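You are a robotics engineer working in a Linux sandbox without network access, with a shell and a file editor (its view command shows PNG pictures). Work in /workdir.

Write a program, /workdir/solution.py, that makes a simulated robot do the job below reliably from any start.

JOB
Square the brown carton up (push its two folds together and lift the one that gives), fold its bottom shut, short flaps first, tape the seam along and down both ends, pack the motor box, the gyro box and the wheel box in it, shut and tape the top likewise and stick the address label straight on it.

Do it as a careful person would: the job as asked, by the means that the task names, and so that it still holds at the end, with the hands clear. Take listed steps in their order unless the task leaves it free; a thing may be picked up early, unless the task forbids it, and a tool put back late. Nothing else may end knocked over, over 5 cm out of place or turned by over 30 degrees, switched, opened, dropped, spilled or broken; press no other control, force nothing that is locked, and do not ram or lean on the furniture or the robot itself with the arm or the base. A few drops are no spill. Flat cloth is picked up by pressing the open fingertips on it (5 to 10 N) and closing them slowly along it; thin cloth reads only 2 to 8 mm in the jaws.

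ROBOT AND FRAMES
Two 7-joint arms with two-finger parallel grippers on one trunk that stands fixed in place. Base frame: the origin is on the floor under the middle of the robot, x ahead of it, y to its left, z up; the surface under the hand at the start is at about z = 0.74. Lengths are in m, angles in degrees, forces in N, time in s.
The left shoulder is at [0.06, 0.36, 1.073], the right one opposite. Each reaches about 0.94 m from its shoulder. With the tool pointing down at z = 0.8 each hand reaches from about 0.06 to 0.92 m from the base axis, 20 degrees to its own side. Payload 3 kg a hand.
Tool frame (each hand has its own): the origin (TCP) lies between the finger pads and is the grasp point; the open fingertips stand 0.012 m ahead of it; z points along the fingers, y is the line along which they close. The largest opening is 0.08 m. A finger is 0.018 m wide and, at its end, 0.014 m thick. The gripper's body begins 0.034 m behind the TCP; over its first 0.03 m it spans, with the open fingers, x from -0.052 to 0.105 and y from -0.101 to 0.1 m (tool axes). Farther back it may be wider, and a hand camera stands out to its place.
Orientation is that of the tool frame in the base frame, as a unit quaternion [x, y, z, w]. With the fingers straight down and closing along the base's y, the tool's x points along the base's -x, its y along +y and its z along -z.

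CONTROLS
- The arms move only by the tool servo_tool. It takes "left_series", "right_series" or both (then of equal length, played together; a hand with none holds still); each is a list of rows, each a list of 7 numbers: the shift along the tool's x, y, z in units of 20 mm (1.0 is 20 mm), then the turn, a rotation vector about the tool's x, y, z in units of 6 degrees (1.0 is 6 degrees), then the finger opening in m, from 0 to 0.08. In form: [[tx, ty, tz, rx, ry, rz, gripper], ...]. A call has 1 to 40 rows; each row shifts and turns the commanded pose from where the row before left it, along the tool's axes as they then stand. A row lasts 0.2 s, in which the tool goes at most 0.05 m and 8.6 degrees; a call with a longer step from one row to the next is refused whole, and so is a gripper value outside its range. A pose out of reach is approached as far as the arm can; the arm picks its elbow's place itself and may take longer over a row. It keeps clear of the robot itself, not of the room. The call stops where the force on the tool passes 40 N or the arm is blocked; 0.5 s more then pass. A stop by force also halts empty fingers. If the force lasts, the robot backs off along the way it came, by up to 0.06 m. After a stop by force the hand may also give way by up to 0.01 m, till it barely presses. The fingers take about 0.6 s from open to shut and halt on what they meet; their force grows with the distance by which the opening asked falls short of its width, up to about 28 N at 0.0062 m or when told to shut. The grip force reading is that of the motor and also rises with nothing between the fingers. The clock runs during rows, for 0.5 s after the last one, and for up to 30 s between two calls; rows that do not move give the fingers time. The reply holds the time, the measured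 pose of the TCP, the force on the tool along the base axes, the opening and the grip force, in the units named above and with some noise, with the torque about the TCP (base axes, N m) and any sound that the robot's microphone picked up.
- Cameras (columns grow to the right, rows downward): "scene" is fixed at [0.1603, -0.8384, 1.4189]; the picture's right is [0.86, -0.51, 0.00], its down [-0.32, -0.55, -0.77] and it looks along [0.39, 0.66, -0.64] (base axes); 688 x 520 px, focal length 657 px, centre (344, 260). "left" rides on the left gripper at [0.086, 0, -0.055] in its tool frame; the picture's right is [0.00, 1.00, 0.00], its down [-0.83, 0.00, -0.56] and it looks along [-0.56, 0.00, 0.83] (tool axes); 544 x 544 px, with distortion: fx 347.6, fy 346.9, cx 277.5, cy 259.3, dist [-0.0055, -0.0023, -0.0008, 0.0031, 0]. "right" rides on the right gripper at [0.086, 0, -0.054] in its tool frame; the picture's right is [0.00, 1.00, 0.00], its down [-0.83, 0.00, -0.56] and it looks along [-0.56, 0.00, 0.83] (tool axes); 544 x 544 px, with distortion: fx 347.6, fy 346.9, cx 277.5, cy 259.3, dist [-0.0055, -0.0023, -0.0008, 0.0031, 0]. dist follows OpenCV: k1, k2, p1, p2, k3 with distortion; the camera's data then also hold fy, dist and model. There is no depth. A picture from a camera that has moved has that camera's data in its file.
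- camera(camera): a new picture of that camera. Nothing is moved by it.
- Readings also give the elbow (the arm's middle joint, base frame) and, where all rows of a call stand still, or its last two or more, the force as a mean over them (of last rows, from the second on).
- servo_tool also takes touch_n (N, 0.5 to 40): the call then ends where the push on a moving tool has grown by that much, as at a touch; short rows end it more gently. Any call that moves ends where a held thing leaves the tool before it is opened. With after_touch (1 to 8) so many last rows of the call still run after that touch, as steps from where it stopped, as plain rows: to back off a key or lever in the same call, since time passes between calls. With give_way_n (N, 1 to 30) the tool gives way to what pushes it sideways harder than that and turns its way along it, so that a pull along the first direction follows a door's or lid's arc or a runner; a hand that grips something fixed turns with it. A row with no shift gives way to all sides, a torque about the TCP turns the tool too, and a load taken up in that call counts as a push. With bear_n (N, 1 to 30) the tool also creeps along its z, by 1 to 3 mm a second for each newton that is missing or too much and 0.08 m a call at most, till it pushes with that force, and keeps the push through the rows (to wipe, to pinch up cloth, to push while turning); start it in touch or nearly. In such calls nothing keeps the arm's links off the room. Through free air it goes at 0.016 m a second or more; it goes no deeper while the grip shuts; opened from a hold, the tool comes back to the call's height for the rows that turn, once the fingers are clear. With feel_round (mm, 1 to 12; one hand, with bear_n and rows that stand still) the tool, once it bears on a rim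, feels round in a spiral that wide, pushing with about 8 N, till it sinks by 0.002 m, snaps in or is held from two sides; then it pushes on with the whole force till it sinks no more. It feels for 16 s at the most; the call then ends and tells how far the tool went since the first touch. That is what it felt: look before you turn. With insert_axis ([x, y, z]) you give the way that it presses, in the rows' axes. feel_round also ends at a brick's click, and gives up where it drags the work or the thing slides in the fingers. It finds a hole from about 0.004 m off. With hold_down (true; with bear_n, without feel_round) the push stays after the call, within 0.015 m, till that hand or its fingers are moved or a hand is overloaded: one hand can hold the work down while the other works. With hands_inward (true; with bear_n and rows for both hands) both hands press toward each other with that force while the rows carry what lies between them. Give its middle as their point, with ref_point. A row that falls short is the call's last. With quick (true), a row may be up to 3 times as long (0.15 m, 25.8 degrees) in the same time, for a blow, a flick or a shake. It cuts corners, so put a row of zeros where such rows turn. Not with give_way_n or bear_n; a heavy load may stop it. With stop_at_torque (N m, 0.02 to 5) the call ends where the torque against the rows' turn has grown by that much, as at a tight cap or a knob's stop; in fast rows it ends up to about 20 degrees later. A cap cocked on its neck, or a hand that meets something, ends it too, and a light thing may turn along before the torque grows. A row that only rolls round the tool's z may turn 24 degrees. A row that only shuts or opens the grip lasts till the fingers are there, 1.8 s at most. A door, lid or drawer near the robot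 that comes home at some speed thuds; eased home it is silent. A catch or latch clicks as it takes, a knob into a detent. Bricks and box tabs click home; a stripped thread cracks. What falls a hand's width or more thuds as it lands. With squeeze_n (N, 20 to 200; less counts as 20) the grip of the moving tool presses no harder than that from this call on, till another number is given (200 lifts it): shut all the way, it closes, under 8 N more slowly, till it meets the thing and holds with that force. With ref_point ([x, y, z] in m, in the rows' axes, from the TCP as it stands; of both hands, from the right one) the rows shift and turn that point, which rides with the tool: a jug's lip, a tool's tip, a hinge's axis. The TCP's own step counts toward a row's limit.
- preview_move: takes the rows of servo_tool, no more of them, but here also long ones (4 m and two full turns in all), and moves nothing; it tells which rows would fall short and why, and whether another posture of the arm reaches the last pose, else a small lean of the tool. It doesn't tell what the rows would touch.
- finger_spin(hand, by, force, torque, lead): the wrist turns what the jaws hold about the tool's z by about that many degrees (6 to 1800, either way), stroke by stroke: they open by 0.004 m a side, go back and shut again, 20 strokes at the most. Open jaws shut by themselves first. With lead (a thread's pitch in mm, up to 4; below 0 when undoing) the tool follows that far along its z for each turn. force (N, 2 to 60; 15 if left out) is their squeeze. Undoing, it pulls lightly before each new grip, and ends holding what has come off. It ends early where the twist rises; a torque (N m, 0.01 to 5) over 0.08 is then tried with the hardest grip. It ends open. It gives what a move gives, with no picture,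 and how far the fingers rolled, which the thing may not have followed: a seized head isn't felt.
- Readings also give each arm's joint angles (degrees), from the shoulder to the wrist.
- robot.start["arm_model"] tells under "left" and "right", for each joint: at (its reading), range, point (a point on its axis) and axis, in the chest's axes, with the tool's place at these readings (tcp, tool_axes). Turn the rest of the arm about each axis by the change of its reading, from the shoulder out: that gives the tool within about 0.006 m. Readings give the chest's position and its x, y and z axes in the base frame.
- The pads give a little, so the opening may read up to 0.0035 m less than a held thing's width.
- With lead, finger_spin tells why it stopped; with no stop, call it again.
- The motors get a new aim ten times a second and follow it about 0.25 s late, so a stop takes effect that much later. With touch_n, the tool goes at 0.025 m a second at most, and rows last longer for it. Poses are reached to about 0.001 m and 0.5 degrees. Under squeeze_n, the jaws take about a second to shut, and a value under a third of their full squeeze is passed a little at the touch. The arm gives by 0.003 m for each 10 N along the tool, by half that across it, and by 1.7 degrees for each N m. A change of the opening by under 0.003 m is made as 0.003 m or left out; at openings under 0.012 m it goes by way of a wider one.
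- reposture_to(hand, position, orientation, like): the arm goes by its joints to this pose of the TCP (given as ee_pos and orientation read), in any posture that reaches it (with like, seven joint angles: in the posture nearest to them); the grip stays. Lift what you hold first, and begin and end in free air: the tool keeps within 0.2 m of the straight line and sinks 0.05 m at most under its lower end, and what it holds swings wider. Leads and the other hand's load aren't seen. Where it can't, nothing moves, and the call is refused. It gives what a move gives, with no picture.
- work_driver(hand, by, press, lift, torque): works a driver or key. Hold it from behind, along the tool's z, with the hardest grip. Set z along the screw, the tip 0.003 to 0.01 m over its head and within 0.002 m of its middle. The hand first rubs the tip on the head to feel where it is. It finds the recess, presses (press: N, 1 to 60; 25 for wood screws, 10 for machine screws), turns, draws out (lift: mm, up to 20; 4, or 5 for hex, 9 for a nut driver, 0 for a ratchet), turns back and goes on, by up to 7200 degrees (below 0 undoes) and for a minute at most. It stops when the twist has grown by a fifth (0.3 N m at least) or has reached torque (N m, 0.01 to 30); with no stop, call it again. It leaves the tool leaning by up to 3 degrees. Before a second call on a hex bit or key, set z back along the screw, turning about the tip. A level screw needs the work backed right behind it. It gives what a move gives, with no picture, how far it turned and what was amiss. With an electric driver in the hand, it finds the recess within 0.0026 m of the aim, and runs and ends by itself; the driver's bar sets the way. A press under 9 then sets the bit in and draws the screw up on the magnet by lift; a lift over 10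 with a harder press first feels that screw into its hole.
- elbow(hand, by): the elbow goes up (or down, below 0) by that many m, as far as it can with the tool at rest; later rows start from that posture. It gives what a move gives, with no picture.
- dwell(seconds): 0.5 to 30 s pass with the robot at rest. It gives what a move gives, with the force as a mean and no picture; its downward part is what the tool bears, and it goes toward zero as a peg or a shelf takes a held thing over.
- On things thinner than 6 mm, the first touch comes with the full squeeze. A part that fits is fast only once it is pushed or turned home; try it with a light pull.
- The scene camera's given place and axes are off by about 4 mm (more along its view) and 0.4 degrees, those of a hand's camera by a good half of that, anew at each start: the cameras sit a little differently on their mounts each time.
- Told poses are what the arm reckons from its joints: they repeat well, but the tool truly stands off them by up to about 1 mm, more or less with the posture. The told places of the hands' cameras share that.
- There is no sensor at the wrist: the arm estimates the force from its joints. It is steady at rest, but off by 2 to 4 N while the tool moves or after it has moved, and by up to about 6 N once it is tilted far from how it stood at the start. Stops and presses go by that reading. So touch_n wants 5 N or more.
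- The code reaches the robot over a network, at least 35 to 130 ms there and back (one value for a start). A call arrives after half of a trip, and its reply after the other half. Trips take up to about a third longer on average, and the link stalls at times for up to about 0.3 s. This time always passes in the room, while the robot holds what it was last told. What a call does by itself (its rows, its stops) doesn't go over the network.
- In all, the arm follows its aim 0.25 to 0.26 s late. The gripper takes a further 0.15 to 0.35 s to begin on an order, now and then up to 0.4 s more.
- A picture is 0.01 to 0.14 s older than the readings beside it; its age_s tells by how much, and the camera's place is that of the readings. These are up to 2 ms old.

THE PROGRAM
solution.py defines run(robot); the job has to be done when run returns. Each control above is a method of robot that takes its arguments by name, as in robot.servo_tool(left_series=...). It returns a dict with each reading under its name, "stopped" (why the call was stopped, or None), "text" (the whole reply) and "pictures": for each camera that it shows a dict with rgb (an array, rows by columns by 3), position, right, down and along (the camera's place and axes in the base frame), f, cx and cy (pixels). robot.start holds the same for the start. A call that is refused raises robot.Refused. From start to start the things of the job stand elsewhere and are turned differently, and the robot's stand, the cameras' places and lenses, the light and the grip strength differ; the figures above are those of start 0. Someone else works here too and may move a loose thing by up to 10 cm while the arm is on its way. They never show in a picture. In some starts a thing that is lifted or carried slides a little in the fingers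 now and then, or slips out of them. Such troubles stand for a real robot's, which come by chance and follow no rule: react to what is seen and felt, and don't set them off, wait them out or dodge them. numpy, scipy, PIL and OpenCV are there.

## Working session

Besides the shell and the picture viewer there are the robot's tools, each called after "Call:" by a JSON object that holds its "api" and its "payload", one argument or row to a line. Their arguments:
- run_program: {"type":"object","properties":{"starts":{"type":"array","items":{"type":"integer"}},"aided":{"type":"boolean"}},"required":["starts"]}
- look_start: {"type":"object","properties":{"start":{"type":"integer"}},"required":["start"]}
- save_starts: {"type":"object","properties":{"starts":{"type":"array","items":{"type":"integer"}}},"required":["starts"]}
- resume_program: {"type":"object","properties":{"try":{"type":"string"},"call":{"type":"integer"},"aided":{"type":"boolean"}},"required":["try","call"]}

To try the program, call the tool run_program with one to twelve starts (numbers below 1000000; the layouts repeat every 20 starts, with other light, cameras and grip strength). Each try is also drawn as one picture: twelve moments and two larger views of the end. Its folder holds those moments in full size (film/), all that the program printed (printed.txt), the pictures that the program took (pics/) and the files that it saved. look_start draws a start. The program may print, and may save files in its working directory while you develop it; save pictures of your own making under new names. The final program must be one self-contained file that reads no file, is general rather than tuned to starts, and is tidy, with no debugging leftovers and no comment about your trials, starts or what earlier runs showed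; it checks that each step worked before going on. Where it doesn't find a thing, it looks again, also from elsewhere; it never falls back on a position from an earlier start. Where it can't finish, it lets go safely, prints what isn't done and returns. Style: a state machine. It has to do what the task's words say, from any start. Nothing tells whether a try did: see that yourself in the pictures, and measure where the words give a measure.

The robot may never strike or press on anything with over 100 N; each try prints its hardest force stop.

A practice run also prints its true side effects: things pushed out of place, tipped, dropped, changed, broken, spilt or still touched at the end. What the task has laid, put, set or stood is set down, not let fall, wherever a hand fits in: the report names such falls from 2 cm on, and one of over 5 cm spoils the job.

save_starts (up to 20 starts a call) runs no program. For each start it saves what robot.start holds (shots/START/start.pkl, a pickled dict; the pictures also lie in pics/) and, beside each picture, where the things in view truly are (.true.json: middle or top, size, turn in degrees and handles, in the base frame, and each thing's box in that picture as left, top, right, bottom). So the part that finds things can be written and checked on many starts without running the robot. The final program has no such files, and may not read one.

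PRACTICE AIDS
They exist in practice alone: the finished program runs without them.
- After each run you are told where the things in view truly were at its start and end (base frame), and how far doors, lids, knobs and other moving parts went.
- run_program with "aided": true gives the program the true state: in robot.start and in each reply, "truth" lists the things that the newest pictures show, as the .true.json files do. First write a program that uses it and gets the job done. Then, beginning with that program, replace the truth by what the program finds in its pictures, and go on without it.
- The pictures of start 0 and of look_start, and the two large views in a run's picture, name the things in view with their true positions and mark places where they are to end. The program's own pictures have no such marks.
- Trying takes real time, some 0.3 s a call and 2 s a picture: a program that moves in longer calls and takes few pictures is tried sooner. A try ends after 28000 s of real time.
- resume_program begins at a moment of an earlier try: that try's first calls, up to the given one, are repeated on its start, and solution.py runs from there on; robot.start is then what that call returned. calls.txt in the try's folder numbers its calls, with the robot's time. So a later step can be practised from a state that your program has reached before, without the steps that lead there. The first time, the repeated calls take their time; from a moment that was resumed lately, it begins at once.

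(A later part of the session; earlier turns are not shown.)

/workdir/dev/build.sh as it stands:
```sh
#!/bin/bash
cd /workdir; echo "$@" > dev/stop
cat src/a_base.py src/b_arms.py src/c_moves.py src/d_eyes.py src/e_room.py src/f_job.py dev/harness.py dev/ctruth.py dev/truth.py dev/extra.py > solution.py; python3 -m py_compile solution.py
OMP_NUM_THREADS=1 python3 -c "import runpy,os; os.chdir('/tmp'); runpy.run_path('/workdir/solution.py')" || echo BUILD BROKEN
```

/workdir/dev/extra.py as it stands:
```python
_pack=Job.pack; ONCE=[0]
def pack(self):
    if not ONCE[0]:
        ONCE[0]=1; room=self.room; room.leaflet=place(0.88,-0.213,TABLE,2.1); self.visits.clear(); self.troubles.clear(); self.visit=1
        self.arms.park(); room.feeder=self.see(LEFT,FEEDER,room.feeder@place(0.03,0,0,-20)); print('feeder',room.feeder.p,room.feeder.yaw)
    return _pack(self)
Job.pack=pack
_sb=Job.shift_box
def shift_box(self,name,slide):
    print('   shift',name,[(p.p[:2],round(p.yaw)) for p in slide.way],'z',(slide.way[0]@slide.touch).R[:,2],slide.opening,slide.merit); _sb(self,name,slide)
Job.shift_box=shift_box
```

```bash
cd /workdir; cp dev/extra_plain.py dev/extra.py; rm -f dev/hint; cat dev/extra.py; bash dev/build.sh; cat tmp/depth2.py; cat dev/brief.py | head -30
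```

```text
_take=Job.tape
def tape(self):
    print('      r [grip force]',self.arms.reading['right_finger_force']); return _take(self)
Job.tape=tape
import glob,pickle,numpy as np,re,sys,math
rows=[]
for d in sorted(glob.glob('/workdir/runs/1[2-9][0-9]_start*')):
    fs=sorted(glob.glob(d+'/data/*take_label_left.pkl')); true=None
    g=re.findall(r'grip force\] ([\d.]+)',open(d+'/log.txt').read()) if fs else []
    for f in fs:
        x=pickle.load(open(f,'rb')); T=x['T']
        if 'address label' not in T: continue
        if true is None: true=T['address label']
        if x['gap']<0.004:
            p,R=x['hand']; c=(np.array(T['address label']['centre'])-p)@R
            a=math.radians(true['yaw']+90); F=np.array([[math.cos(a),-math.sin(a),0],[math.sin(a),math.cos(a),0],[0,0,1]])
            e=(p-np.array(true['centre']))@F-[-0.02,0,0.09]; z=R[:,2]@F
            rows.append((57-1e3*c[2],d.split('/')[-1],np.round(1e3*e,1),round(math.degrees(math.atan2(z[1],z[0])),1),np.round(1e3*c[:2]),T['address label'].get('tilt'),g[:1])); break
for r in sorted(rows,key=lambda r:r[0]): print('%.0f'%r[0],*r[1:])
import sys,glob,re
for d in sorted(glob.glob('/workdir/runs/%s*'%sys.argv[1])):
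    print('####',d.split('/')[-1]); state=''
    try: L=open(d+'/log.txt').read().split('\n')
    except OSError: continue
    for l in L:
        if l.startswith('=='): state=l[3:]; continue
        m=re.search(r'err +(\S+) +(\S+) +(\S+)',l)
        if m:
            if max(abs(float(m[1])),abs(float(m[2])))<6 and abs(float(m[3]))<3: continue
        elif re.match(r' +\d+ (tape gun|carton|tube|label|\w+ box).* at ',l) or 'taped True' in l or re.match(r' +[lr] \[',l) or not l: continue
        if re.search(r"SOUND.*\['(rip, )*snap(, rip)*'\]",l): continue
        m=re.search(r'roller skew (\S+) slid (\S+) gap (\S+)',l)
        if m and abs(float(m[2])-3)<6 and float(m[3])<24: continue
        m=re.search(r'in hand \w+ box \[ *(\S+) +\S+ +(\S+) *\] (\S+)',l)
        if m and abs(float(m[1]))<4.5 and float(m[3])<5: continue
        m=re.search(r'in hand red .*\] (\S+)',l)
        if m and float(m[1])<2.6: continue
        if state: print(' ['+state+']'); state=''
        print(l[:int(sys.argv[2]) if len(sys.argv)>2 else 170])
```

Call:
{"api": "run_program", "payload": {
  "starts": [350,351,352,353,354,355,356,357,358,359],
  "aided": true
}}

```text
start 350: the program ran to its end; ended at 1075 s after 512 calls; force stops 0; side effects: none; picture: runs/164_start350/film.png
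truly, at the start (base frame, m): brown carton middle [0.54, -0.151, 0.742], turned -100.0 degrees; motor box middle [0.33, -0.038, 0.758], turned 9.0 degrees; brown carton inside top [0.502, -0.144, 0.811], turned -100.0 degrees; gyro box middle [0.334, 0.056, 0.753], turned 173.0 degrees; wheel box middle [0.422, 0.136, 0.755], turned -86.0 degrees; address label middle [0.576, 0.076, 0.815], turned -78.0 degrees; brown carton back top flap middle [0.594, -0.298, 0.75], turned to 0.0 degrees (shut 90.0, open 0.0); brown carton back wall middle [0.516, -0.284, 0.75], turned to 178.0 degrees (shut 90.0, open 0.0); red tape gun middle [0.491, -0.454, 0.769], turned 12.0 degrees; carton leaflet middle [0.779, -0.232, 0.873], turned -90.0 degrees; brown carton back bottom flap middle [0.438, -0.27, 0.75], turned to 0.0 degrees (shut 90.0, open 0.0); brown carton front top flap middle [0.618, -0.165, 0.742], turned to 0.0 degrees (shut 90.0, open 0.0); brown carton left top flap middle [0.619, -0.137, 0.748], turned to 0.0 degrees (shut 90.0, open 0.0); brown carton left wall middle [0.545, -0.124, 0.748], turned to 2.0 degrees (shut 90.0, open 0.0); label feeder middle [0.613, 0.084, 0.777], turned -78.0 degrees; brown carton front bottom flap middle [0.462, -0.137, 0.742], turned to 0.0 degrees (shut 90.0, open 0.0)
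truly, at the end (base frame, m): brown carton middle [0.43, -0.054, 0.786], turned 20.0 degrees; address label middle [0.446, -0.088, 0.833], turned -69.0 degrees; new propeller middle [0.449, -0.61, 0.765], turned 0.0 degrees; red tape gun middle [0.499, -0.452, 0.769], turned 12.0 degrees; label feeder middle [0.613, 0.084, 0.777], turned -78.0 degrees; thick washer middle [0.354, -0.702, 0.751], turned 90.0 degrees; knurled nut middle [0.354, -0.754, 0.753], turned 90.0 degrees; brown carton front top flap middle [0.442, -0.086, 0.831], turned to 90.2 degrees (shut 90.0, open 0.0); brown carton right top flap middle [0.514, -0.097, 0.827], turned to 89.9 degrees (shut 90.0, open 0.0); spinner cone middle [0.354, -0.814, 0.771], turned 90.0 degrees; brown carton back top flap middle [0.469, -0.15, 0.831], turned to 89.8 degrees (shut 90.0, open 0.0); brown carton back wall middle [0.481, -0.182, 0.786], turned to 91.5 degrees (shut 90.0, open 0.0)
truly, parts that move: brown carton back top flap turns from 90 (shut) to 0 (open) degrees: 0 at the start, -84.4 to 90.4 on the way, 89.8 at the end; brown carton back wall turns from 90 (shut) to 0 (open) degrees: 178 at the start, 45.5 to 178 on the way, 91.5 at the end; brown carton back bottom flap turns from 90 (shut) to 0 (open) degrees: 0 at the start, -1.6 to 90.4 on the way, 90 at the end; brown carton front top flap turns from 90 (shut) to 0 (open) degrees: 0 at the start, -85.1 to 90.4 on the way, 90.2 at the end; brown carton left top flap turns from 90 (shut) to 0 (open) degrees: 0 at the start, 0 to 100.4 on the way, 89.9 at the end; brown carton left wall turns from 90 (shut) to 0 (open) degrees: 2 at the start, 2 to 134.5 on the way, 88.5 at the end; brown carton front bottom flap turns from 90 (shut) to 0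 (open) degrees: 0 at the start, 0 to 90.5 on the way, 90 at the end; brown carton left bottom flap turns from 90 (shut) to 0 (open) degrees: 0 at the start, 0 to 154.9 on the way, 89.7 at the end

start 351: the program ran to its end; ended at 1229 s after 633 calls; force stops 0; side effects: none; picture: runs/164_start351/film.png
truly, at the start (base frame, m): brown carton middle [0.424, -0.122, 0.742], turned -90.0 degrees; motor box middle [0.583, -0.055, 0.758], turned -111.0 degrees; brown carton inside top [0.385, -0.122, 0.811], turned -90.0 degrees; gyro box middle [0.323, 0.13, 0.753], turned 126.0 degrees; wheel box middle [0.467, 0.164, 0.755], turned 139.0 degrees; address label middle [0.547, 0.08, 0.815], turned -90.0 degrees; brown carton back top flap middle [0.503, -0.257, 0.75], turned to 0.0 degrees (shut 90.0, open 0.0); brown carton right top flap middle [0.499, -0.285, 0.744], turned to -0.0 degrees (shut 90.0, open 0.0); brown carton back wall middle [0.424, -0.257, 0.75], turned to 178.0 degrees (shut 90.0, open 0.0); brown carton right wall middle [0.424, -0.285, 0.744], turned to 2.0 degrees (shut 90.0, open 0.0); label feeder middle [0.585, 0.08, 0.777], turned -90.0 degrees; brown carton front top flap middle [0.503, -0.122, 0.742], turned to 0.0 degrees (shut 90.0, open 0.0); brown carton back bottom flap middle [0.345, -0.257, 0.75], turned to 0.0 degrees (shut 90.0, open 0.0); brown carton left top flap middle [0.499, -0.095, 0.748], turned to 0.0 degrees (shut 90.0, open 0.0); brown carton right bottom flap middle [0.349, -0.285, 0.744], turned to -0.0 degrees (shut 90.0, open 0.0); brown carton left wall middle [0.424, -0.095, 0.748], turned to 2.0 degrees (shut 90.0, open 0.0)
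truly, at the end (base frame, m): brown carton middle [0.482, -0.132, 0.786], turned 15.0 degrees; address label middle [0.492, -0.167, 0.833], turned -74.0 degrees; red tape gun middle [0.439, -0.475, 0.769], turned 3.0 degrees; new propeller middle [0.449, -0.61, 0.765], turned 0.0 degrees; label feeder middle [0.585, 0.08, 0.777], turned -90.0 degrees; thick washer middle [0.354, -0.702, 0.751], turned 90.0 degrees; brown carton back top flap middle [0.512, -0.232, 0.831], turned to 89.9 degrees (shut 90.0, open 0.0); brown carton left top flap middle [0.441, -0.214, 0.827], turned to 89.9 degrees (shut 90.0, open 0.0); brown carton back wall middle [0.52, -0.265, 0.786], turned to 91.3 degrees (shut 90.0, open 0.0); knurled nut middle [0.354, -0.754, 0.753], turned 90.0 degrees; brown carton left wall middle [0.408, -0.223, 0.786], turned to 88.7 degrees (shut 90.0, open 0.0); spinner cone middle [0.354, -0.814, 0.771], turned 90.0 degrees; brown carton front top flap middle [0.491, -0.165, 0.831], turned to 90.2 degrees (shut 90.0, open 0.0); brown carton right top flap middle [0.562, -0.183, 0.827], turned to 89.9 degrees (shut 90.0, open 0.0)
truly, parts that move: brown carton back top flap turns from 90 (shut) to 0 (open) degrees: 0 at the start, -84.5 to 90.4 on the way, 89.9 at the end; brown carton right top flap turns from 90 (shut) to 0 (open) degrees: -0 at the start, -0 to 101.7 on the way, 89.9 at the end; brown carton back wall turns from 90 (shut) to 0 (open) degrees: 178 at the start, 46 to 178 on the way, 91.3 at the end; brown carton right wall turns from 90 (shut) to 0 (open) degrees: 2 at the start, 2 to 134 on the way, 88.7 at the end; brown carton front top flap turns from 90 (shut) to 0 (open) degrees: 0 at the start, -84 to 90.4 on the way,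 90.2 at the end; brown carton back bottom flap turns from 90 (shut) to 0 (open) degrees: 0 at the start, -1.6 to 90.4 on the way, 90 at the end; brown carton left top flap turns from 90 (shut) to 0 (open) degrees: 0 at the start, 0 to 100.3 on the way, 89.9 at the end; brown carton right bottom flap turns from 90 (shut) to 0 (open) degrees: -0 at the start, -0 to 153.6 on the way, 89.7 at the end

start 352: the program ran to its end; ended at 1015 s after 489 calls; force stops 0; side effects: none; picture: runs/164_start352/film.png
truly, at the start (base frame, m): motor box middle [0.374, 0.034, 0.758], turned 130.0 degrees; brown carton inside top [0.362, -0.146, 0.811], turned -94.0 degrees; gyro box middle [0.375, 0.146, 0.753], turned 137.0 degrees; wheel box middle [0.479, 0.035, 0.755], turned -137.0 degrees; address label middle [0.621, 0.048, 0.815], turned -94.0 degrees; brown carton back top flap middle [0.47, -0.289, 0.75], turned to 0.0 degrees (shut 90.0, open 0.0); brown carton right top flap middle [0.464, -0.317, 0.744], turned to -0.0 degrees (shut 90.0, open 0.0); brown carton front top flap middle [0.48, -0.155, 0.742], turned to 0.0 degrees (shut 90.0, open 0.0); brown carton left top flap middle [0.478, -0.127, 0.748], turned to 0.0 degrees (shut 90.0, open 0.0); brown carton back wall middle [0.391, -0.284, 0.75], turned to 178.0 degrees (shut 90.0, open 0.0); brown carton right wall middle [0.389, -0.311, 0.744], turned to 2.0 degrees (shut 90.0, open 0.0); brown carton left wall middle [0.403, -0.122, 0.748], turned to 2.0 degrees (shut 90.0, open 0.0); brown carton back bottom flap middle [0.312, -0.278, 0.75], turned to 0.0 degrees (shut 90.0, open 0.0); label feeder middle [0.659, 0.045, 0.777], turned -94.0 degrees; brown carton right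 bottom flap middle [0.314, -0.306, 0.744], turned to -0.0 degrees (shut 90.0, open 0.0); red tape gun middle [0.551, -0.476, 0.769], turned -9.0 degrees
truly, at the end (base frame, m): brown carton middle [0.476, -0.083, 0.786], turned 20.0 degrees; address label middle [0.487, -0.116, 0.833], turned -69.0 degrees; new propeller middle [0.499, -0.61, 0.765], turned 0.0 degrees; red tape gun middle [0.55, -0.472, 0.769], turned -8.0 degrees; thick washer middle [0.404, -0.702, 0.751], turned 90.0 degrees; knurled nut middle [0.404, -0.754, 0.753], turned 90.0 degrees; label feeder middle [0.659, 0.045, 0.777], turned -94.0 degrees; brown carton back top flap middle [0.514, -0.18, 0.831], turned to 89.8 degrees (shut 90.0, open 0.0); spinner cone middle [0.404, -0.814, 0.771], turned 90.0 degrees; brown carton left top flap middle [0.441, -0.168, 0.827], turned to 89.8 degrees (shut 90.0, open 0.0); brown carton back wall middle [0.525, -0.212, 0.786], turned to 91.4 degrees (shut 90.0, open 0.0); brown carton front top flap middle [0.487, -0.115, 0.831], turned to 90.2 degrees (shut 90.0, open 0.0)
truly, parts that move: brown carton back top flap turns from 90 (shut) to 0 (open) degrees: 0 at the start, -83.7 to 90.4 on the way, 89.8 at the end; brown carton right top flap turns from 90 (shut) to 0 (open) degrees: -0 at the start, -0 to 99.5 on the way, 89.8 at the end; brown carton front top flap turns from 90 (shut) to 0 (open) degrees: 0 at the start, -83.7 to 90.4 on the way, 90.2 at the end; brown carton left top flap turns from 90 (shut) to 0 (open) degrees: 0 at the start, 0 to 100.5 on the way, 89.8 at the end; brown carton back wall turns from 90 (shut) to 0 (open) degrees: 178 at the start, 46.5 to 178 on the way, 91.4 at the end; brown carton right wall turns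 from 90 (shut) to 0 (open) degrees: 2 at the start, 2 to 133.5 on the way, 88.6 at the end; brown carton left wall turns from 90 (shut) to 0 (open) degrees: 2 at the start, 2 to 133.5 on the way, 88.6 at the end; brown carton back bottom flap turns from 90 (shut) to 0 (open) degrees: 0 at the start, -1.6 to 90.4 on the way, 90 at the end

start 353: the program ran to its end; ended at 1049 s after 511 calls; force stops 0; side effects: none; picture: runs/164_start353/film.png
truly, at the start (base frame, m): motor box middle [0.322, -0.079, 0.758], turned -124.0 degrees; brown carton inside top [0.485, -0.175, 0.811], turned -117.0 degrees; gyro box middle [0.306, 0.072, 0.753], turned 11.0 degrees; wheel box middle [0.467, 0.067, 0.755], turned -70.0 degrees; address label middle [0.584, 0.052, 0.815], turned -103.0 degrees; brown carton back wall middle [0.458, -0.312, 0.75], turned to 178.0 degrees (shut 90.0, open 0.0); brown carton right wall middle [0.445, -0.337, 0.744], turned to 2.0 degrees (shut 90.0, open 0.0); brown carton back bottom flap middle [0.387, -0.276, 0.75], turned to 0.0 degrees (shut 90.0, open 0.0); brown carton right bottom flap middle [0.378, -0.302, 0.744], turned to -0.0 degrees (shut 90.0, open 0.0); brown carton back top flap middle [0.528, -0.349, 0.75], turned to 0.0 degrees (shut 90.0, open 0.0); brown carton right top flap middle [0.512, -0.371, 0.744], turned to -0.0 degrees (shut 90.0, open 0.0); brown carton front bottom flap middle [0.449, -0.156, 0.742], turned to 0.0 degrees (shut 90.0, open 0.0); brown carton left wall middle [0.532, -0.168, 0.748], turned to 2.0 degrees (shut 90.0, open 0.0); brown carton front top flap middle [0.59, -0.229, 0.742], turned to 0.0 degrees (shut 90.0, open 0.0); label feeder middle [0.621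, 0.044, 0.777], turned -103.0 degrees; brown carton left bottom flap middle [0.465, -0.133, 0.748], turned to 0.0 degrees (shut 90.0, open 0.0)
truly, at the end (base frame, m): brown carton middle [0.453, -0.104, 0.786], turned 22.0 degrees; address label middle [0.467, -0.138, 0.833], turned -67.0 degrees; red tape gun middle [0.496, -0.523, 0.769], turned -9.0 degrees; new propeller middle [0.449, -0.66, 0.765], turned 0.0 degrees; label feeder middle [0.621, 0.044, 0.777], turned -103.0 degrees; brown carton back top flap middle [0.495, -0.199, 0.831], turned to 89.9 degrees (shut 90.0, open 0.0); thick washer middle [0.354, -0.752, 0.751], turned 90.0 degrees; brown carton left top flap middle [0.422, -0.19, 0.827], turned to 89.9 degrees (shut 90.0, open 0.0); brown carton back wall middle [0.508, -0.231, 0.786], turned to 91.4 degrees (shut 90.0, open 0.0); yellow video lead middle [0.63, 0.425, 0.743]; brown carton left wall middle [0.391, -0.204, 0.786], turned to 88.6 degrees (shut 90.0, open 0.0); knurled nut middle [0.354, -0.804, 0.753], turned 90.0 degrees
truly, parts that move: brown carton back wall turns from 90 (shut) to 0 (open) degrees: 178 at the start, 46.3 to 178 on the way, 91.4 at the end; brown carton right wall turns from 90 (shut) to 0 (open) degrees: 2 at the start, 2 to 133.7 on the way, 88.6 at the end; brown carton back bottom flap turns from 90 (shut) to 0 (open) degrees: 0 at the start, -1.6 to 90.4 on the way, 90 at the end; brown carton right bottom flap turns from 90 (shut) to 0 (open) degrees: -0 at the start, -0 to 154.3 on the way, 89.7 at the end; brown carton back top flap turns from 90 (shut) to 0 (open) degrees: 0 at the start, -83.1 to 90.4 on the way, 89.9 at the end; brown carton right top flap turns from 90 (shut) to 0 (open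) degrees: -0 at the start, -0 to 101.7 on the way, 89.9 at the end; brown carton front bottom flap turns from 90 (shut) to 0 (open) degrees: 0 at the start, 0 to 90.5 on the way, 90 at the end; brown carton left wall turns from 90 (shut) to 0 (open) degrees: 2 at the start, 2 to 133.7 on the way, 88.6 at the end

start 354: the program ran to its end; ended at 969 s after 550 calls; force stops 1, the hardest at 40 N; side effects: none; picture: runs/164_start354/film.png
truly, at the start (base frame, m): brown carton middle [0.451, -0.052, 0.742], turned -111.0 degrees; motor box middle [0.435, 0.248, 0.758], turned -165.0 degrees; brown carton inside top [0.415, -0.038, 0.811], turned -111.0 degrees; gyro box middle [0.339, 0.238, 0.753], turned 61.0 degrees; wheel box middle [0.358, 0.141, 0.755], turned 167.0 degrees; address label middle [0.562, 0.187, 0.815], turned -53.0 degrees; brown carton back top flap middle [0.475, -0.206, 0.75], turned to 0.0 degrees (shut 90.0, open 0.0); label feeder middle [0.592, 0.21, 0.777], turned -53.0 degrees; brown carton right top flap middle [0.462, -0.231, 0.744], turned to -0.0 degrees (shut 90.0, open 0.0); brown carton front top flap middle [0.525, -0.081, 0.742], turned to 0.0 degrees (shut 90.0, open 0.0); carton leaflet middle [0.79, -0.147, 0.873], turned -86.0 degrees; red tape gun middle [0.471, -0.362, 0.769], turned -7.0 degrees; brown carton back wall middle [0.402, -0.178, 0.75], turned to 178.0 degrees (shut 90.0, open 0.0); brown carton left top flap middle [0.531, -0.054, 0.748], turned to 0.0 degrees (shut 90.0, open 0.0); brown carton right wall middle [0.392, -0.203, 0.744], turned to 2.0 degrees (shut 90.0, open 0.0); brown carton left wall middle [0.461, -0.026, 0.748], turned to 2.0 degrees (shut 90.0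, open 0.0)
truly, at the end (base frame, m): brown carton middle [0.485, -0.047, 0.853], turned -160.0 degrees; motor box middle [0.435, 0.248, 0.758], turned -165.0 degrees; gyro box middle [0.339, 0.238, 0.753], turned 61.0 degrees; wheel box middle [0.324, 0.14, 0.755], turned 168.0 degrees; address label middle [0.562, 0.187, 0.815], turned -53.0 degrees; new propeller middle [0.449, -0.51, 0.765], turned 0.0 degrees; label feeder middle [0.592, 0.21, 0.777], turned -53.0 degrees; thick washer middle [0.354, -0.602, 0.751], turned 90.0 degrees; brown carton front bottom flap middle [0.494, -0.073, 0.918], turned to 53.4 degrees (shut 90.0, open 0.0); knurled nut middle [0.354, -0.654, 0.753], turned 90.0 degrees; spinner cone middle [0.354, -0.714, 0.771], turned 90.0 degrees; red tape gun middle [0.584, -0.293, 0.821], turned -43.0 degrees; brown carton left bottom flap middle [0.564, -0.09, 0.892], turned to 92.8 degrees (shut 90.0, open 0.0); brown carton back bottom flap middle [0.518, -0.153, 0.918], turned to 53.3 degrees (shut 90.0, open 0.0); brown carton right bottom flap middle [0.448, -0.136, 0.892], turned to 92.2 degrees (shut 90.0, open 0.0); brown carton front top flap middle [0.485, -0.047, 0.774], turned to 0.1 degrees (shut 90.0, open 0.0)
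truly, parts that move: brown carton back top flap turns from 90 (shut) to 0 (open) degrees: 0 at the start, -0.3 to 2.7 on the way, 1.5 at the end; brown carton right top flap turns from 90 (shut) to 0 (open) degrees: -0 at the start, -0 to -0 on the way, -0 at the end; brown carton front top flap turns from 90 (shut) to 0 (open) degrees: 0 at the start, -0.9 to 1.9 on the way, 0.1 at the end; brown carton back wall turns from 90 (shut) to 0 (open) degrees: 178 at the start, 45.8 to 178 on the way, 92.4 at the end; brown carton left top flap turns from 90 (shut) to 0 (open) degrees: 0 at the start, 0 to 0 on the way, 0 at the end; brown carton right wall turns from 90 (shut) to 0 (open) degrees: 2 at the start, 2 to 134.2 on the way, 87.6 at the end; brown carton left wall turns from 90 (shut) to 0 (open) degrees: 2 at the start, 2 to 134.2 on the way, 87.6 at the end; brown carton left bottom flap turns from 90 (shut) to 0 (open) degrees: 0 at the start, 0 to 155.8 on the way, 92.8 at the end

start 355: the program ran to its end; ended at 1262 s after 654 calls; force stops 1, the hardest at 40 N; side effects: none; picture: runs/164_start355/film.png
truly, at the start (base frame, m): motor box middle [0.341, 0.057, 0.758], turned 18.0 degrees; brown carton inside top [0.289, -0.104, 0.811], turned -88.0 degrees; gyro box middle [0.36, 0.184, 0.753], turned 96.0 degrees; wheel box middle [0.457, 0.165, 0.755], turned -121.0 degrees; address label middle [0.566, 0.121, 0.815], turned -72.0 degrees; label feeder middle [0.602, 0.133, 0.777], turned -72.0 degrees; brown carton back top flap middle [0.412, -0.234, 0.75], turned to 0.0 degrees (shut 90.0, open 0.0); brown carton right top flap middle [0.409, -0.262, 0.744], turned to -0.0 degrees (shut 90.0, open 0.0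); brown carton back wall middle [0.333, -0.237, 0.75], turned to 178.0 degrees (shut 90.0, open 0.0); red tape gun middle [0.454, -0.432, 0.769], turned -7.0 degrees; brown carton right wall middle [0.334, -0.265, 0.744], turned to 2.0 degrees (shut 90.0, open 0.0); brown carton front top flap middle [0.407, -0.1, 0.742], turned to 0.0 degrees (shut 90.0, open 0.0); yellow video lead middle [0.63, 0.525, 0.743]; brown carton left top flap middle [0.402, -0.072, 0.748], turned to 0.0 degrees (shut 90.0, open 0.0); yellow video plug middle [0.747, 0.502, 0.746], turned -90.0 degrees; brown carton back bottom flap middle [0.254, -0.24, 0.75], turned to 0.0 degrees (shut 90.0, open 0.0)
truly, at the end (base frame, m): brown carton middle [0.498, -0.111, 0.786], turned 24.0 degrees; address label middle [0.516, -0.143, 0.833], turned -66.0 degrees; new propeller middle [0.449, -0.56, 0.765], turned 0.0 degrees; red tape gun middle [0.447, -0.43, 0.769], turned -6.0 degrees; label feeder middle [0.602, 0.132, 0.777], turned -72.0 degrees; thick washer middle [0.354, -0.652, 0.751], turned 90.0 degrees; knurled nut middle [0.354, -0.704, 0.753], turned 90.0 degrees; spinner cone middle [0.354, -0.764, 0.771], turned 90.0 degrees; brown carton left top flap middle [0.471, -0.199, 0.827], turned to 89.9 degrees (shut 90.0, open 0.0); brown carton back top flap middle [0.544, -0.205, 0.831], turned to 89.9 degrees (shut 90.0, open 0.0); brown carton left wall middle [0.44, -0.214, 0.786], turned to 88.5 degrees (shut 90.0, open 0.0); brown carton back wall middle [0.558, -0.236, 0.786], turned to 91.5 degrees (shut 90.0, open 0.0)
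truly, parts that move: brown carton back top flap turns from 90 (shut) to 0 (open) degrees: 0 at the start, -84.9 to 90.4 on the way, 89.9 at the end; brown carton right top flap turns from 90 (shut) to 0 (open) degrees: -0 at the start, -0 to 101.3 on the way, 89.9 at the end; brown carton back wall turns from 90 (shut) to 0 (open) degrees: 178 at the start, 46.2 to 178 on the way, 91.5 at the end; brown carton right wall turns from 90 (shut) to 0 (open) degrees: 2 at the start, 2 to 133.8 on the way, 88.5 at the end; brown carton front top flap turns from 90 (shut) to 0 (open) degrees: 0 at the start, -83.6 to 90.4 on the way, 90.2 at the end; brown carton left top flap turns from 90 (shut) to 0 (open) degrees: 0 at the start, 0 to 103.8 on the way, 89.9 at the end; brown carton back bottom flap turns from 90 (shut) to 0 (open) degrees: 0 at the start, -1.5 to 90.4 on the way, 90 at the end; brown carton left wall turns from 90 (shut) to 0 (open) degrees: 2 at the start, 2 to 133.8 on the way, 88.5 at the end

start 356: the program ran to its end; ended at 1025 s after 493 calls; force stops 0; side effects: none; picture: runs/164_start356/film.png
truly, at the start (base frame, m): brown carton middle [0.467, -0.186, 0.742], turned -1.0 degrees; motor box middle [0.39, 0.089, 0.758], turned 152.0 degrees; brown carton inside top [0.466, -0.225, 0.811], turned -1.0 degrees; gyro box middle [0.466, 0.177, 0.753], turned -90.0 degrees; wheel box middle [0.505, 0.01, 0.755], turned 76.0 degrees; address label middle [0.616, 0.101, 0.815], turned -107.0 degrees; label feeder middle [0.652, 0.09, 0.777], turned -107.0 degrees; brown carton left bottom flap middle [0.437, -0.26, 0.748], turned to 0.0 degrees (shut 90.0, open 0.0); brown carton front bottom flap middle [0.465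, -0.265, 0.742], turned to 0.0 degrees (shut 90.0, open 0.0); brown carton left wall middle [0.439, -0.185, 0.748], turned to 2.0 degrees (shut 90.0, open 0.0); red tape gun middle [0.534, -0.424, 0.769], turned -6.0 degrees; brown carton back bottom flap middle [0.6, -0.268, 0.75], turned to 0.0 degrees (shut 90.0, open 0.0); brown carton left top flap middle [0.441, -0.11, 0.748], turned to 0.0 degrees (shut 90.0, open 0.0); brown carton back wall middle [0.602, -0.189, 0.75], turned to 178.0 degrees (shut 90.0, open 0.0); brown carton front top flap middle [0.469, -0.107, 0.742], turned to 0.0 degrees (shut 90.0, open 0.0); brown carton back top flap middle [0.604, -0.11, 0.75], turned to 0.0 degrees (shut 90.0, open 0.0)
truly, at the end (base frame, m): brown carton middle [0.485, -0.08, 0.786], turned 19.0 degrees; address label middle [0.495, -0.114, 0.833], turned -70.0 degrees; new propeller middle [0.499, -0.56, 0.765], turned 0.0 degrees; red tape gun middle [0.534, -0.422, 0.769], turned -5.0 degrees; thick washer middle [0.404, -0.652, 0.751], turned 90.0 degrees; knurled nut middle [0.404, -0.704, 0.753], turned 90.0 degrees; spinner cone middle [0.404, -0.764, 0.771], turned 90.0 degrees; label feeder middle [0.651, 0.09, 0.777], turned -107.0 degrees; brown carton back top flap middle [0.522, -0.178, 0.831], turned to 89.8 degrees (shut 90.0, open 0.0); brown carton front top flap middle [0.496, -0.113, 0.831], turned to 90.2 degrees (shut 90.0, open 0.0); brown carton left top flap middle [0.45, -0.165, 0.827], turned to 89.8 degrees (shut 90.0, open 0.0); brown carton back wall middle [0.533, -0.21, 0.786], turned to 91.5 degrees (shut 90.0, open 0.0)
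truly, parts that move: brown carton left bottom flap turns from 90 (shut) to 0 (open) degrees: 0 at the start, 0 to 154.2 on the way, 89.7 at the end; brown carton front bottom flap turns from 90 (shut) to 0 (open) degrees: 0 at the start, 0 to 90.7 on the way, 90 at the end; brown carton left wall turns from 90 (shut) to 0 (open) degrees: 2 at the start, 2 to 133.9 on the way, 88.5 at the end; brown carton back bottom flap turns from 90 (shut) to 0 (open) degrees: 0 at the start, -1.6 to 90.6 on the way, 90 at the end; brown carton left top flap turns from 90 (shut) to 0 (open) degrees: 0 at the start, 0 to 100.9 on the way, 89.8 at the end; brown carton back wall turns from 90 (shut) to 0 (open) degrees: 178 at the start, 46.1 to 178 on the way, 91.5 at the end; brown carton front top flap turns from 90 (shut) to 0 (open) degrees: 0 at the start, -85.5 to 90.4 on the way, 90.2 at the end; brown carton back top flap turns from 90 (shut) to 0 (open) degrees: 0 at the start, -84.5 to 90.4 on the way, 89.8 at the end

start 357: the program ran to its end; ended at 1081 s after 513 calls; force stops 3, the hardest at 47 N; side effects: none; picture: runs/164_start357/film.png
truly, at the start (base frame, m): brown carton middle [0.572, -0.144, 0.742], turned -89.0 degrees; motor box middle [0.391, -0.056, 0.758], turned -91.0 degrees; brown carton inside top [0.534, -0.144, 0.811], turned -89.0 degrees; gyro box middle [0.469, 0.01, 0.753], turned 58.0 degrees; wheel box middle [0.56, 0.103, 0.755], turned 12.0 degrees; address label middle [0.691, 0.046, 0.815], turned -107.0 degrees; red tape gun middle [0.546, -0.435, 0.769], turned -11.0 degrees; brown carton back wall middle [0.574, -0.279, 0.75], turned to 178.0 degrees (shut 90.0, open 0.0); label feeder middle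 [0.728, 0.035, 0.777], turned -107.0 degrees; brown carton right wall middle [0.575, -0.306, 0.744], turned to 2.0 degrees (shut 90.0, open 0.0); brown carton back bottom flap middle [0.495, -0.28, 0.75], turned to 0.0 degrees (shut 90.0, open 0.0); brown carton right bottom flap middle [0.5, -0.307, 0.744], turned to -0.0 degrees (shut 90.0, open 0.0); brown carton back top flap middle [0.654, -0.277, 0.75], turned to 0.0 degrees (shut 90.0, open 0.0); brown carton left wall middle [0.572, -0.116, 0.748], turned to 2.0 degrees (shut 90.0, open 0.0); brown carton left bottom flap middle [0.497, -0.117, 0.748], turned to 0.0 degrees (shut 90.0, open 0.0); brown carton front bottom flap middle [0.493, -0.145, 0.742], turned to 0.0 degrees (shut 90.0, open 0.0)
truly, at the end (base frame, m): brown carton middle [0.492, -0.096, 0.786], turned 18.0 degrees; address label middle [0.506, -0.13, 0.833], turned -72.0 degrees; red tape gun middle [0.529, -0.429, 0.769], turned -10.0 degrees; new propeller middle [0.549, -0.66, 0.765], turned 0.0 degrees; thick washer middle [0.454, -0.752, 0.751], turned 90.0 degrees; brown carton back top flap middle [0.526, -0.194, 0.831], turned to 89.9 degrees (shut 90.0, open 0.0); brown carton left top flap middle [0.455, -0.179, 0.827], turned to 89.8 degrees (shut 90.0, open 0.0); brown carton back wall middle [0.537, -0.227, 0.786], turned to 91.4 degrees (shut 90.0, open 0.0); knurled nut middle [0.454, -0.804, 0.753], turned 90.0 degrees; brown carton left wall middle [0.422, -0.191, 0.786], turned to 88.6 degrees (shut 90.0, open 0.0); brown carton front top flap middle [0.502, -0.129, 0.831], turned to 90.2 degrees (shut 90.0, open 0.0)
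truly, parts that move: brown carton back wall turns from 90 (shut) to 0 (open) degrees: 178 at the start, 46.1 to 178 on the way, 91.4 at the end; brown carton right wall turns from 90 (shut) to 0 (open) degrees: 2 at the start, 2 to 133.9 on the way, 88.6 at the end; brown carton back bottom flap turns from 90 (shut) to 0 (open) degrees: 0 at the start, -1.5 to 90.4 on the way, 90 at the end; brown carton right bottom flap turns from 90 (shut) to 0 (open) degrees: -0 at the start, -0 to 153.8 on the way, 89.7 at the end; brown carton back top flap turns from 90 (shut) to 0 (open) degrees: 0 at the start, -82.4 to 90.4 on the way, 89.9 at the end; brown carton left wall turns from 90 (shut) to 0 (open) degrees: 2 at the start, 2 to 133.9 on the way, 88.6 at the end; brown carton left bottom flap turns from 90 (shut) to 0 (open) degrees: 0 at the start, 0 to 157.3 on the way, 89.8 at the end; brown carton front bottom flap turns from 90 (shut) to 0 (open) degrees: 0 at the start, -1.5 to 90.5 on the way, 90.1 at the end

start 358: the program ran to its end; ended at 1046 s after 516 calls; force stops 0; side effects: none; picture: runs/164_start358/film.png
truly, at the start (base frame, m): brown carton middle [0.498, -0.193, 0.742], turned -116.0 degrees; motor box middle [0.344, 0.009, 0.758], turned -91.0 degrees; brown carton inside top [0.464, -0.176, 0.811], turned -116.0 degrees; gyro box middle [0.353, -0.082, 0.753], turned 95.0 degrees; wheel box middle [0.433, 0.055, 0.755], turned -95.0 degrees; address label middle [0.635, 0.0, 0.815], turned -68.0 degrees; brown carton back top flap middle [0.511, -0.349, 0.75], turned to 0.0 degrees (shut 90.0, open 0.0); red tape gun middle [0.561, -0.511, 0.769], turned -2.0 degrees; brown carton back wall middle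 [0.44, -0.315, 0.75], turned to 178.0 degrees (shut 90.0, open 0.0); brown carton front top flap middle [0.57, -0.228, 0.742], turned to 0.0 degrees (shut 90.0, open 0.0); brown carton left top flap middle [0.578, -0.201, 0.748], turned to 0.0 degrees (shut 90.0, open 0.0); label feeder middle [0.67, 0.015, 0.777], turned -68.0 degrees; brown carton left wall middle [0.51, -0.168, 0.748], turned to 2.0 degrees (shut 90.0, open 0.0); brown carton back bottom flap middle [0.369, -0.28, 0.75], turned to 0.0 degrees (shut 90.0, open 0.0); carton leaflet middle [0.883, -0.26, 0.873], turned -90.0 degrees; new propeller middle [0.499, -0.66, 0.765], turned 0.0 degrees
truly, at the end (base frame, m): brown carton middle [0.504, -0.15, 0.786], turned 17.0 degrees; address label middle [0.518, -0.186, 0.833], turned -73.0 degrees; red tape gun middle [0.549, -0.511, 0.769], turned -2.0 degrees; new propeller middle [0.499, -0.66, 0.765], turned 0.0 degrees; brown carton back top flap middle [0.537, -0.249, 0.831], turned to 89.9 degrees (shut 90.0, open 0.0); brown carton left top flap middle [0.465, -0.234, 0.827], turned to 89.8 degrees (shut 90.0, open 0.0); brown carton back wall middle [0.547, -0.282, 0.786], turned to 91.4 degrees (shut 90.0, open 0.0); brown carton left wall middle [0.433, -0.244, 0.786], turned to 88.6 degrees (shut 90.0, open 0.0); thick washer middle [0.404, -0.752, 0.751], turned 90.0 degrees; brown carton front top flap middle [0.514, -0.183, 0.831], turned to 90.2 degrees (shut 90.0, open 0.0); brown carton right top flap middle [0.585, -0.199, 0.827], turned to 89.8 degrees (shut 90.0, open 0.0); knurled nut middle [0.404, -0.804, 0.753], turned 90.0 degrees; label feeder middle [0.671, 0.015, 0.777], turned -68.0 degrees
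truly, parts that move: brown carton back top flap turns from 90 (shut) to 0 (open) degrees: 0 at the start, -84.1 to 90.4 on the way, 89.9 at the end; brown carton back wall turns from 90 (shut) to 0 (open) degrees: 178 at the start, 45.9 to 178 on the way, 91.4 at the end; brown carton front top flap turns from 90 (shut) to 0 (open) degrees: 0 at the start, -83.6 to 90.4 on the way, 90.2 at the end; brown carton left top flap turns from 90 (shut) to 0 (open) degrees: 0 at the start, 0 to 103.8 on the way, 89.8 at the end; brown carton left wall turns from 90 (shut) to 0 (open) degrees: 2 at the start, 2 to 134.1 on the way, 88.6 at the end; brown carton back bottom flap turns from 90 (shut) to 0 (open) degrees: 0 at the start, -1.5 to 90.4 on the way, 90 at the end; brown carton left bottom flap turns from 90 (shut) to 0 (open) degrees: 0 at the start, 0 to 156.9 on the way, 89.7 at the end; brown carton front bottom flap turns from 90 (shut) to 0 (open) degrees: 0 at the start, 0 to 90.5 on the way, 90 at the end

start 359: the program ran to its end; ended at 1078 s after 510 calls; force stops 0; side effects: none; picture: runs/164_start359/film.png
truly, at the start (base frame, m): brown carton middle [0.493, -0.159, 0.742], turned -22.0 degrees; motor box middle [0.37, 0.043, 0.758], turned 42.0 degrees; brown carton inside top [0.478, -0.194, 0.811], turned -22.0 degrees; gyro box middle [0.385, 0.213, 0.753], turned 41.0 degrees; wheel box middle [0.511, 0.178, 0.755], turned -134.0 degrees; address label middle [0.553, 0.053, 0.815], turned -109.0 degrees; brown carton left bottom flap middle [0.439, -0.218, 0.748], turned to 0.0 degrees (shut 90.0, open 0.0); brown carton front bottom flap middle [0.463, -0.232, 0.742], turned to 0.0 degrees (shut 90.0,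 open 0.0); brown carton left wall middle [0.467, -0.148, 0.748], turned to 2.0 degrees (shut 90.0, open 0.0); label feeder middle [0.589, 0.04, 0.777], turned -109.0 degrees; brown carton back bottom flap middle [0.588, -0.283, 0.75], turned to 0.0 degrees (shut 90.0, open 0.0); red tape gun middle [0.548, -0.418, 0.769], turned 18.0 degrees; brown carton back wall middle [0.618, -0.21, 0.75], turned to 178.0 degrees (shut 90.0, open 0.0); brown carton left top flap middle [0.496, -0.079, 0.748], turned to 0.0 degrees (shut 90.0, open 0.0); brown carton front top flap middle [0.523, -0.085, 0.742], turned to 0.0 degrees (shut 90.0, open 0.0); brown carton back top flap middle [0.648, -0.137, 0.75], turned to 0.0 degrees (shut 90.0, open 0.0)
truly, at the end (base frame, m): brown carton middle [0.435, -0.068, 0.786], turned 29.0 degrees; address label middle [0.45, -0.1, 0.833], turned -61.0 degrees; new propeller middle [0.499, -0.56, 0.765], turned 0.0 degrees; red tape gun middle [0.534, -0.419, 0.769], turned 18.0 degrees; thick washer middle [0.404, -0.652, 0.751], turned 90.0 degrees; knurled nut middle [0.404, -0.704, 0.753], turned 90.0 degrees; label feeder middle [0.589, 0.04, 0.777], turned -109.0 degrees; spinner cone middle [0.404, -0.764, 0.771], turned 90.0 degrees; brown carton front top flap middle [0.452, -0.098, 0.831], turned to 90.2 degrees (shut 90.0, open 0.0); brown carton right top flap middle [0.525, -0.099, 0.827], turned to 89.9 degrees (shut 90.0, open 0.0); brown carton back top flap middle [0.488, -0.158, 0.831], turned to 89.9 degrees (shut 90.0, open 0.0); brown carton left top flap middle [0.415, -0.157, 0.827], turned to 89.9 degrees (shut 90.0, open 0.0); brown carton back wall middle [0.504, -0.188, 0.786], turned to 91.4 degrees (shut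 90.0, open 0.0)
truly, parts that move: brown carton left bottom flap turns from 90 (shut) to 0 (open) degrees: 0 at the start, 0 to 156.2 on the way, 89.7 at the end; brown carton front bottom flap turns from 90 (shut) to 0 (open) degrees: 0 at the start, 0 to 90.5 on the way, 90 at the end; brown carton left wall turns from 90 (shut) to 0 (open) degrees: 2 at the start, 2 to 133.6 on the way, 88.6 at the end; brown carton back bottom flap turns from 90 (shut) to 0 (open) degrees: 0 at the start, -1.5 to 90.4 on the way, 90 at the end; brown carton back wall turns from 90 (shut) to 0 (open) degrees: 178 at the start, 46.4 to 178 on the way, 91.4 at the end; brown carton left top flap turns from 90 (shut) to 0 (open) degrees: 0 at the start, 0 to 103.8 on the way, 89.9 at the end; brown carton front top flap turns from 90 (shut) to 0 (open) degrees: 0 at the start, -83.9 to 90.4 on the way, 90.2 at the end; brown carton back top flap turns from 90 (shut) to 0 (open) degrees: 0 at the start, -83.1 to 90.4 on the way, 89.9 at the end
```

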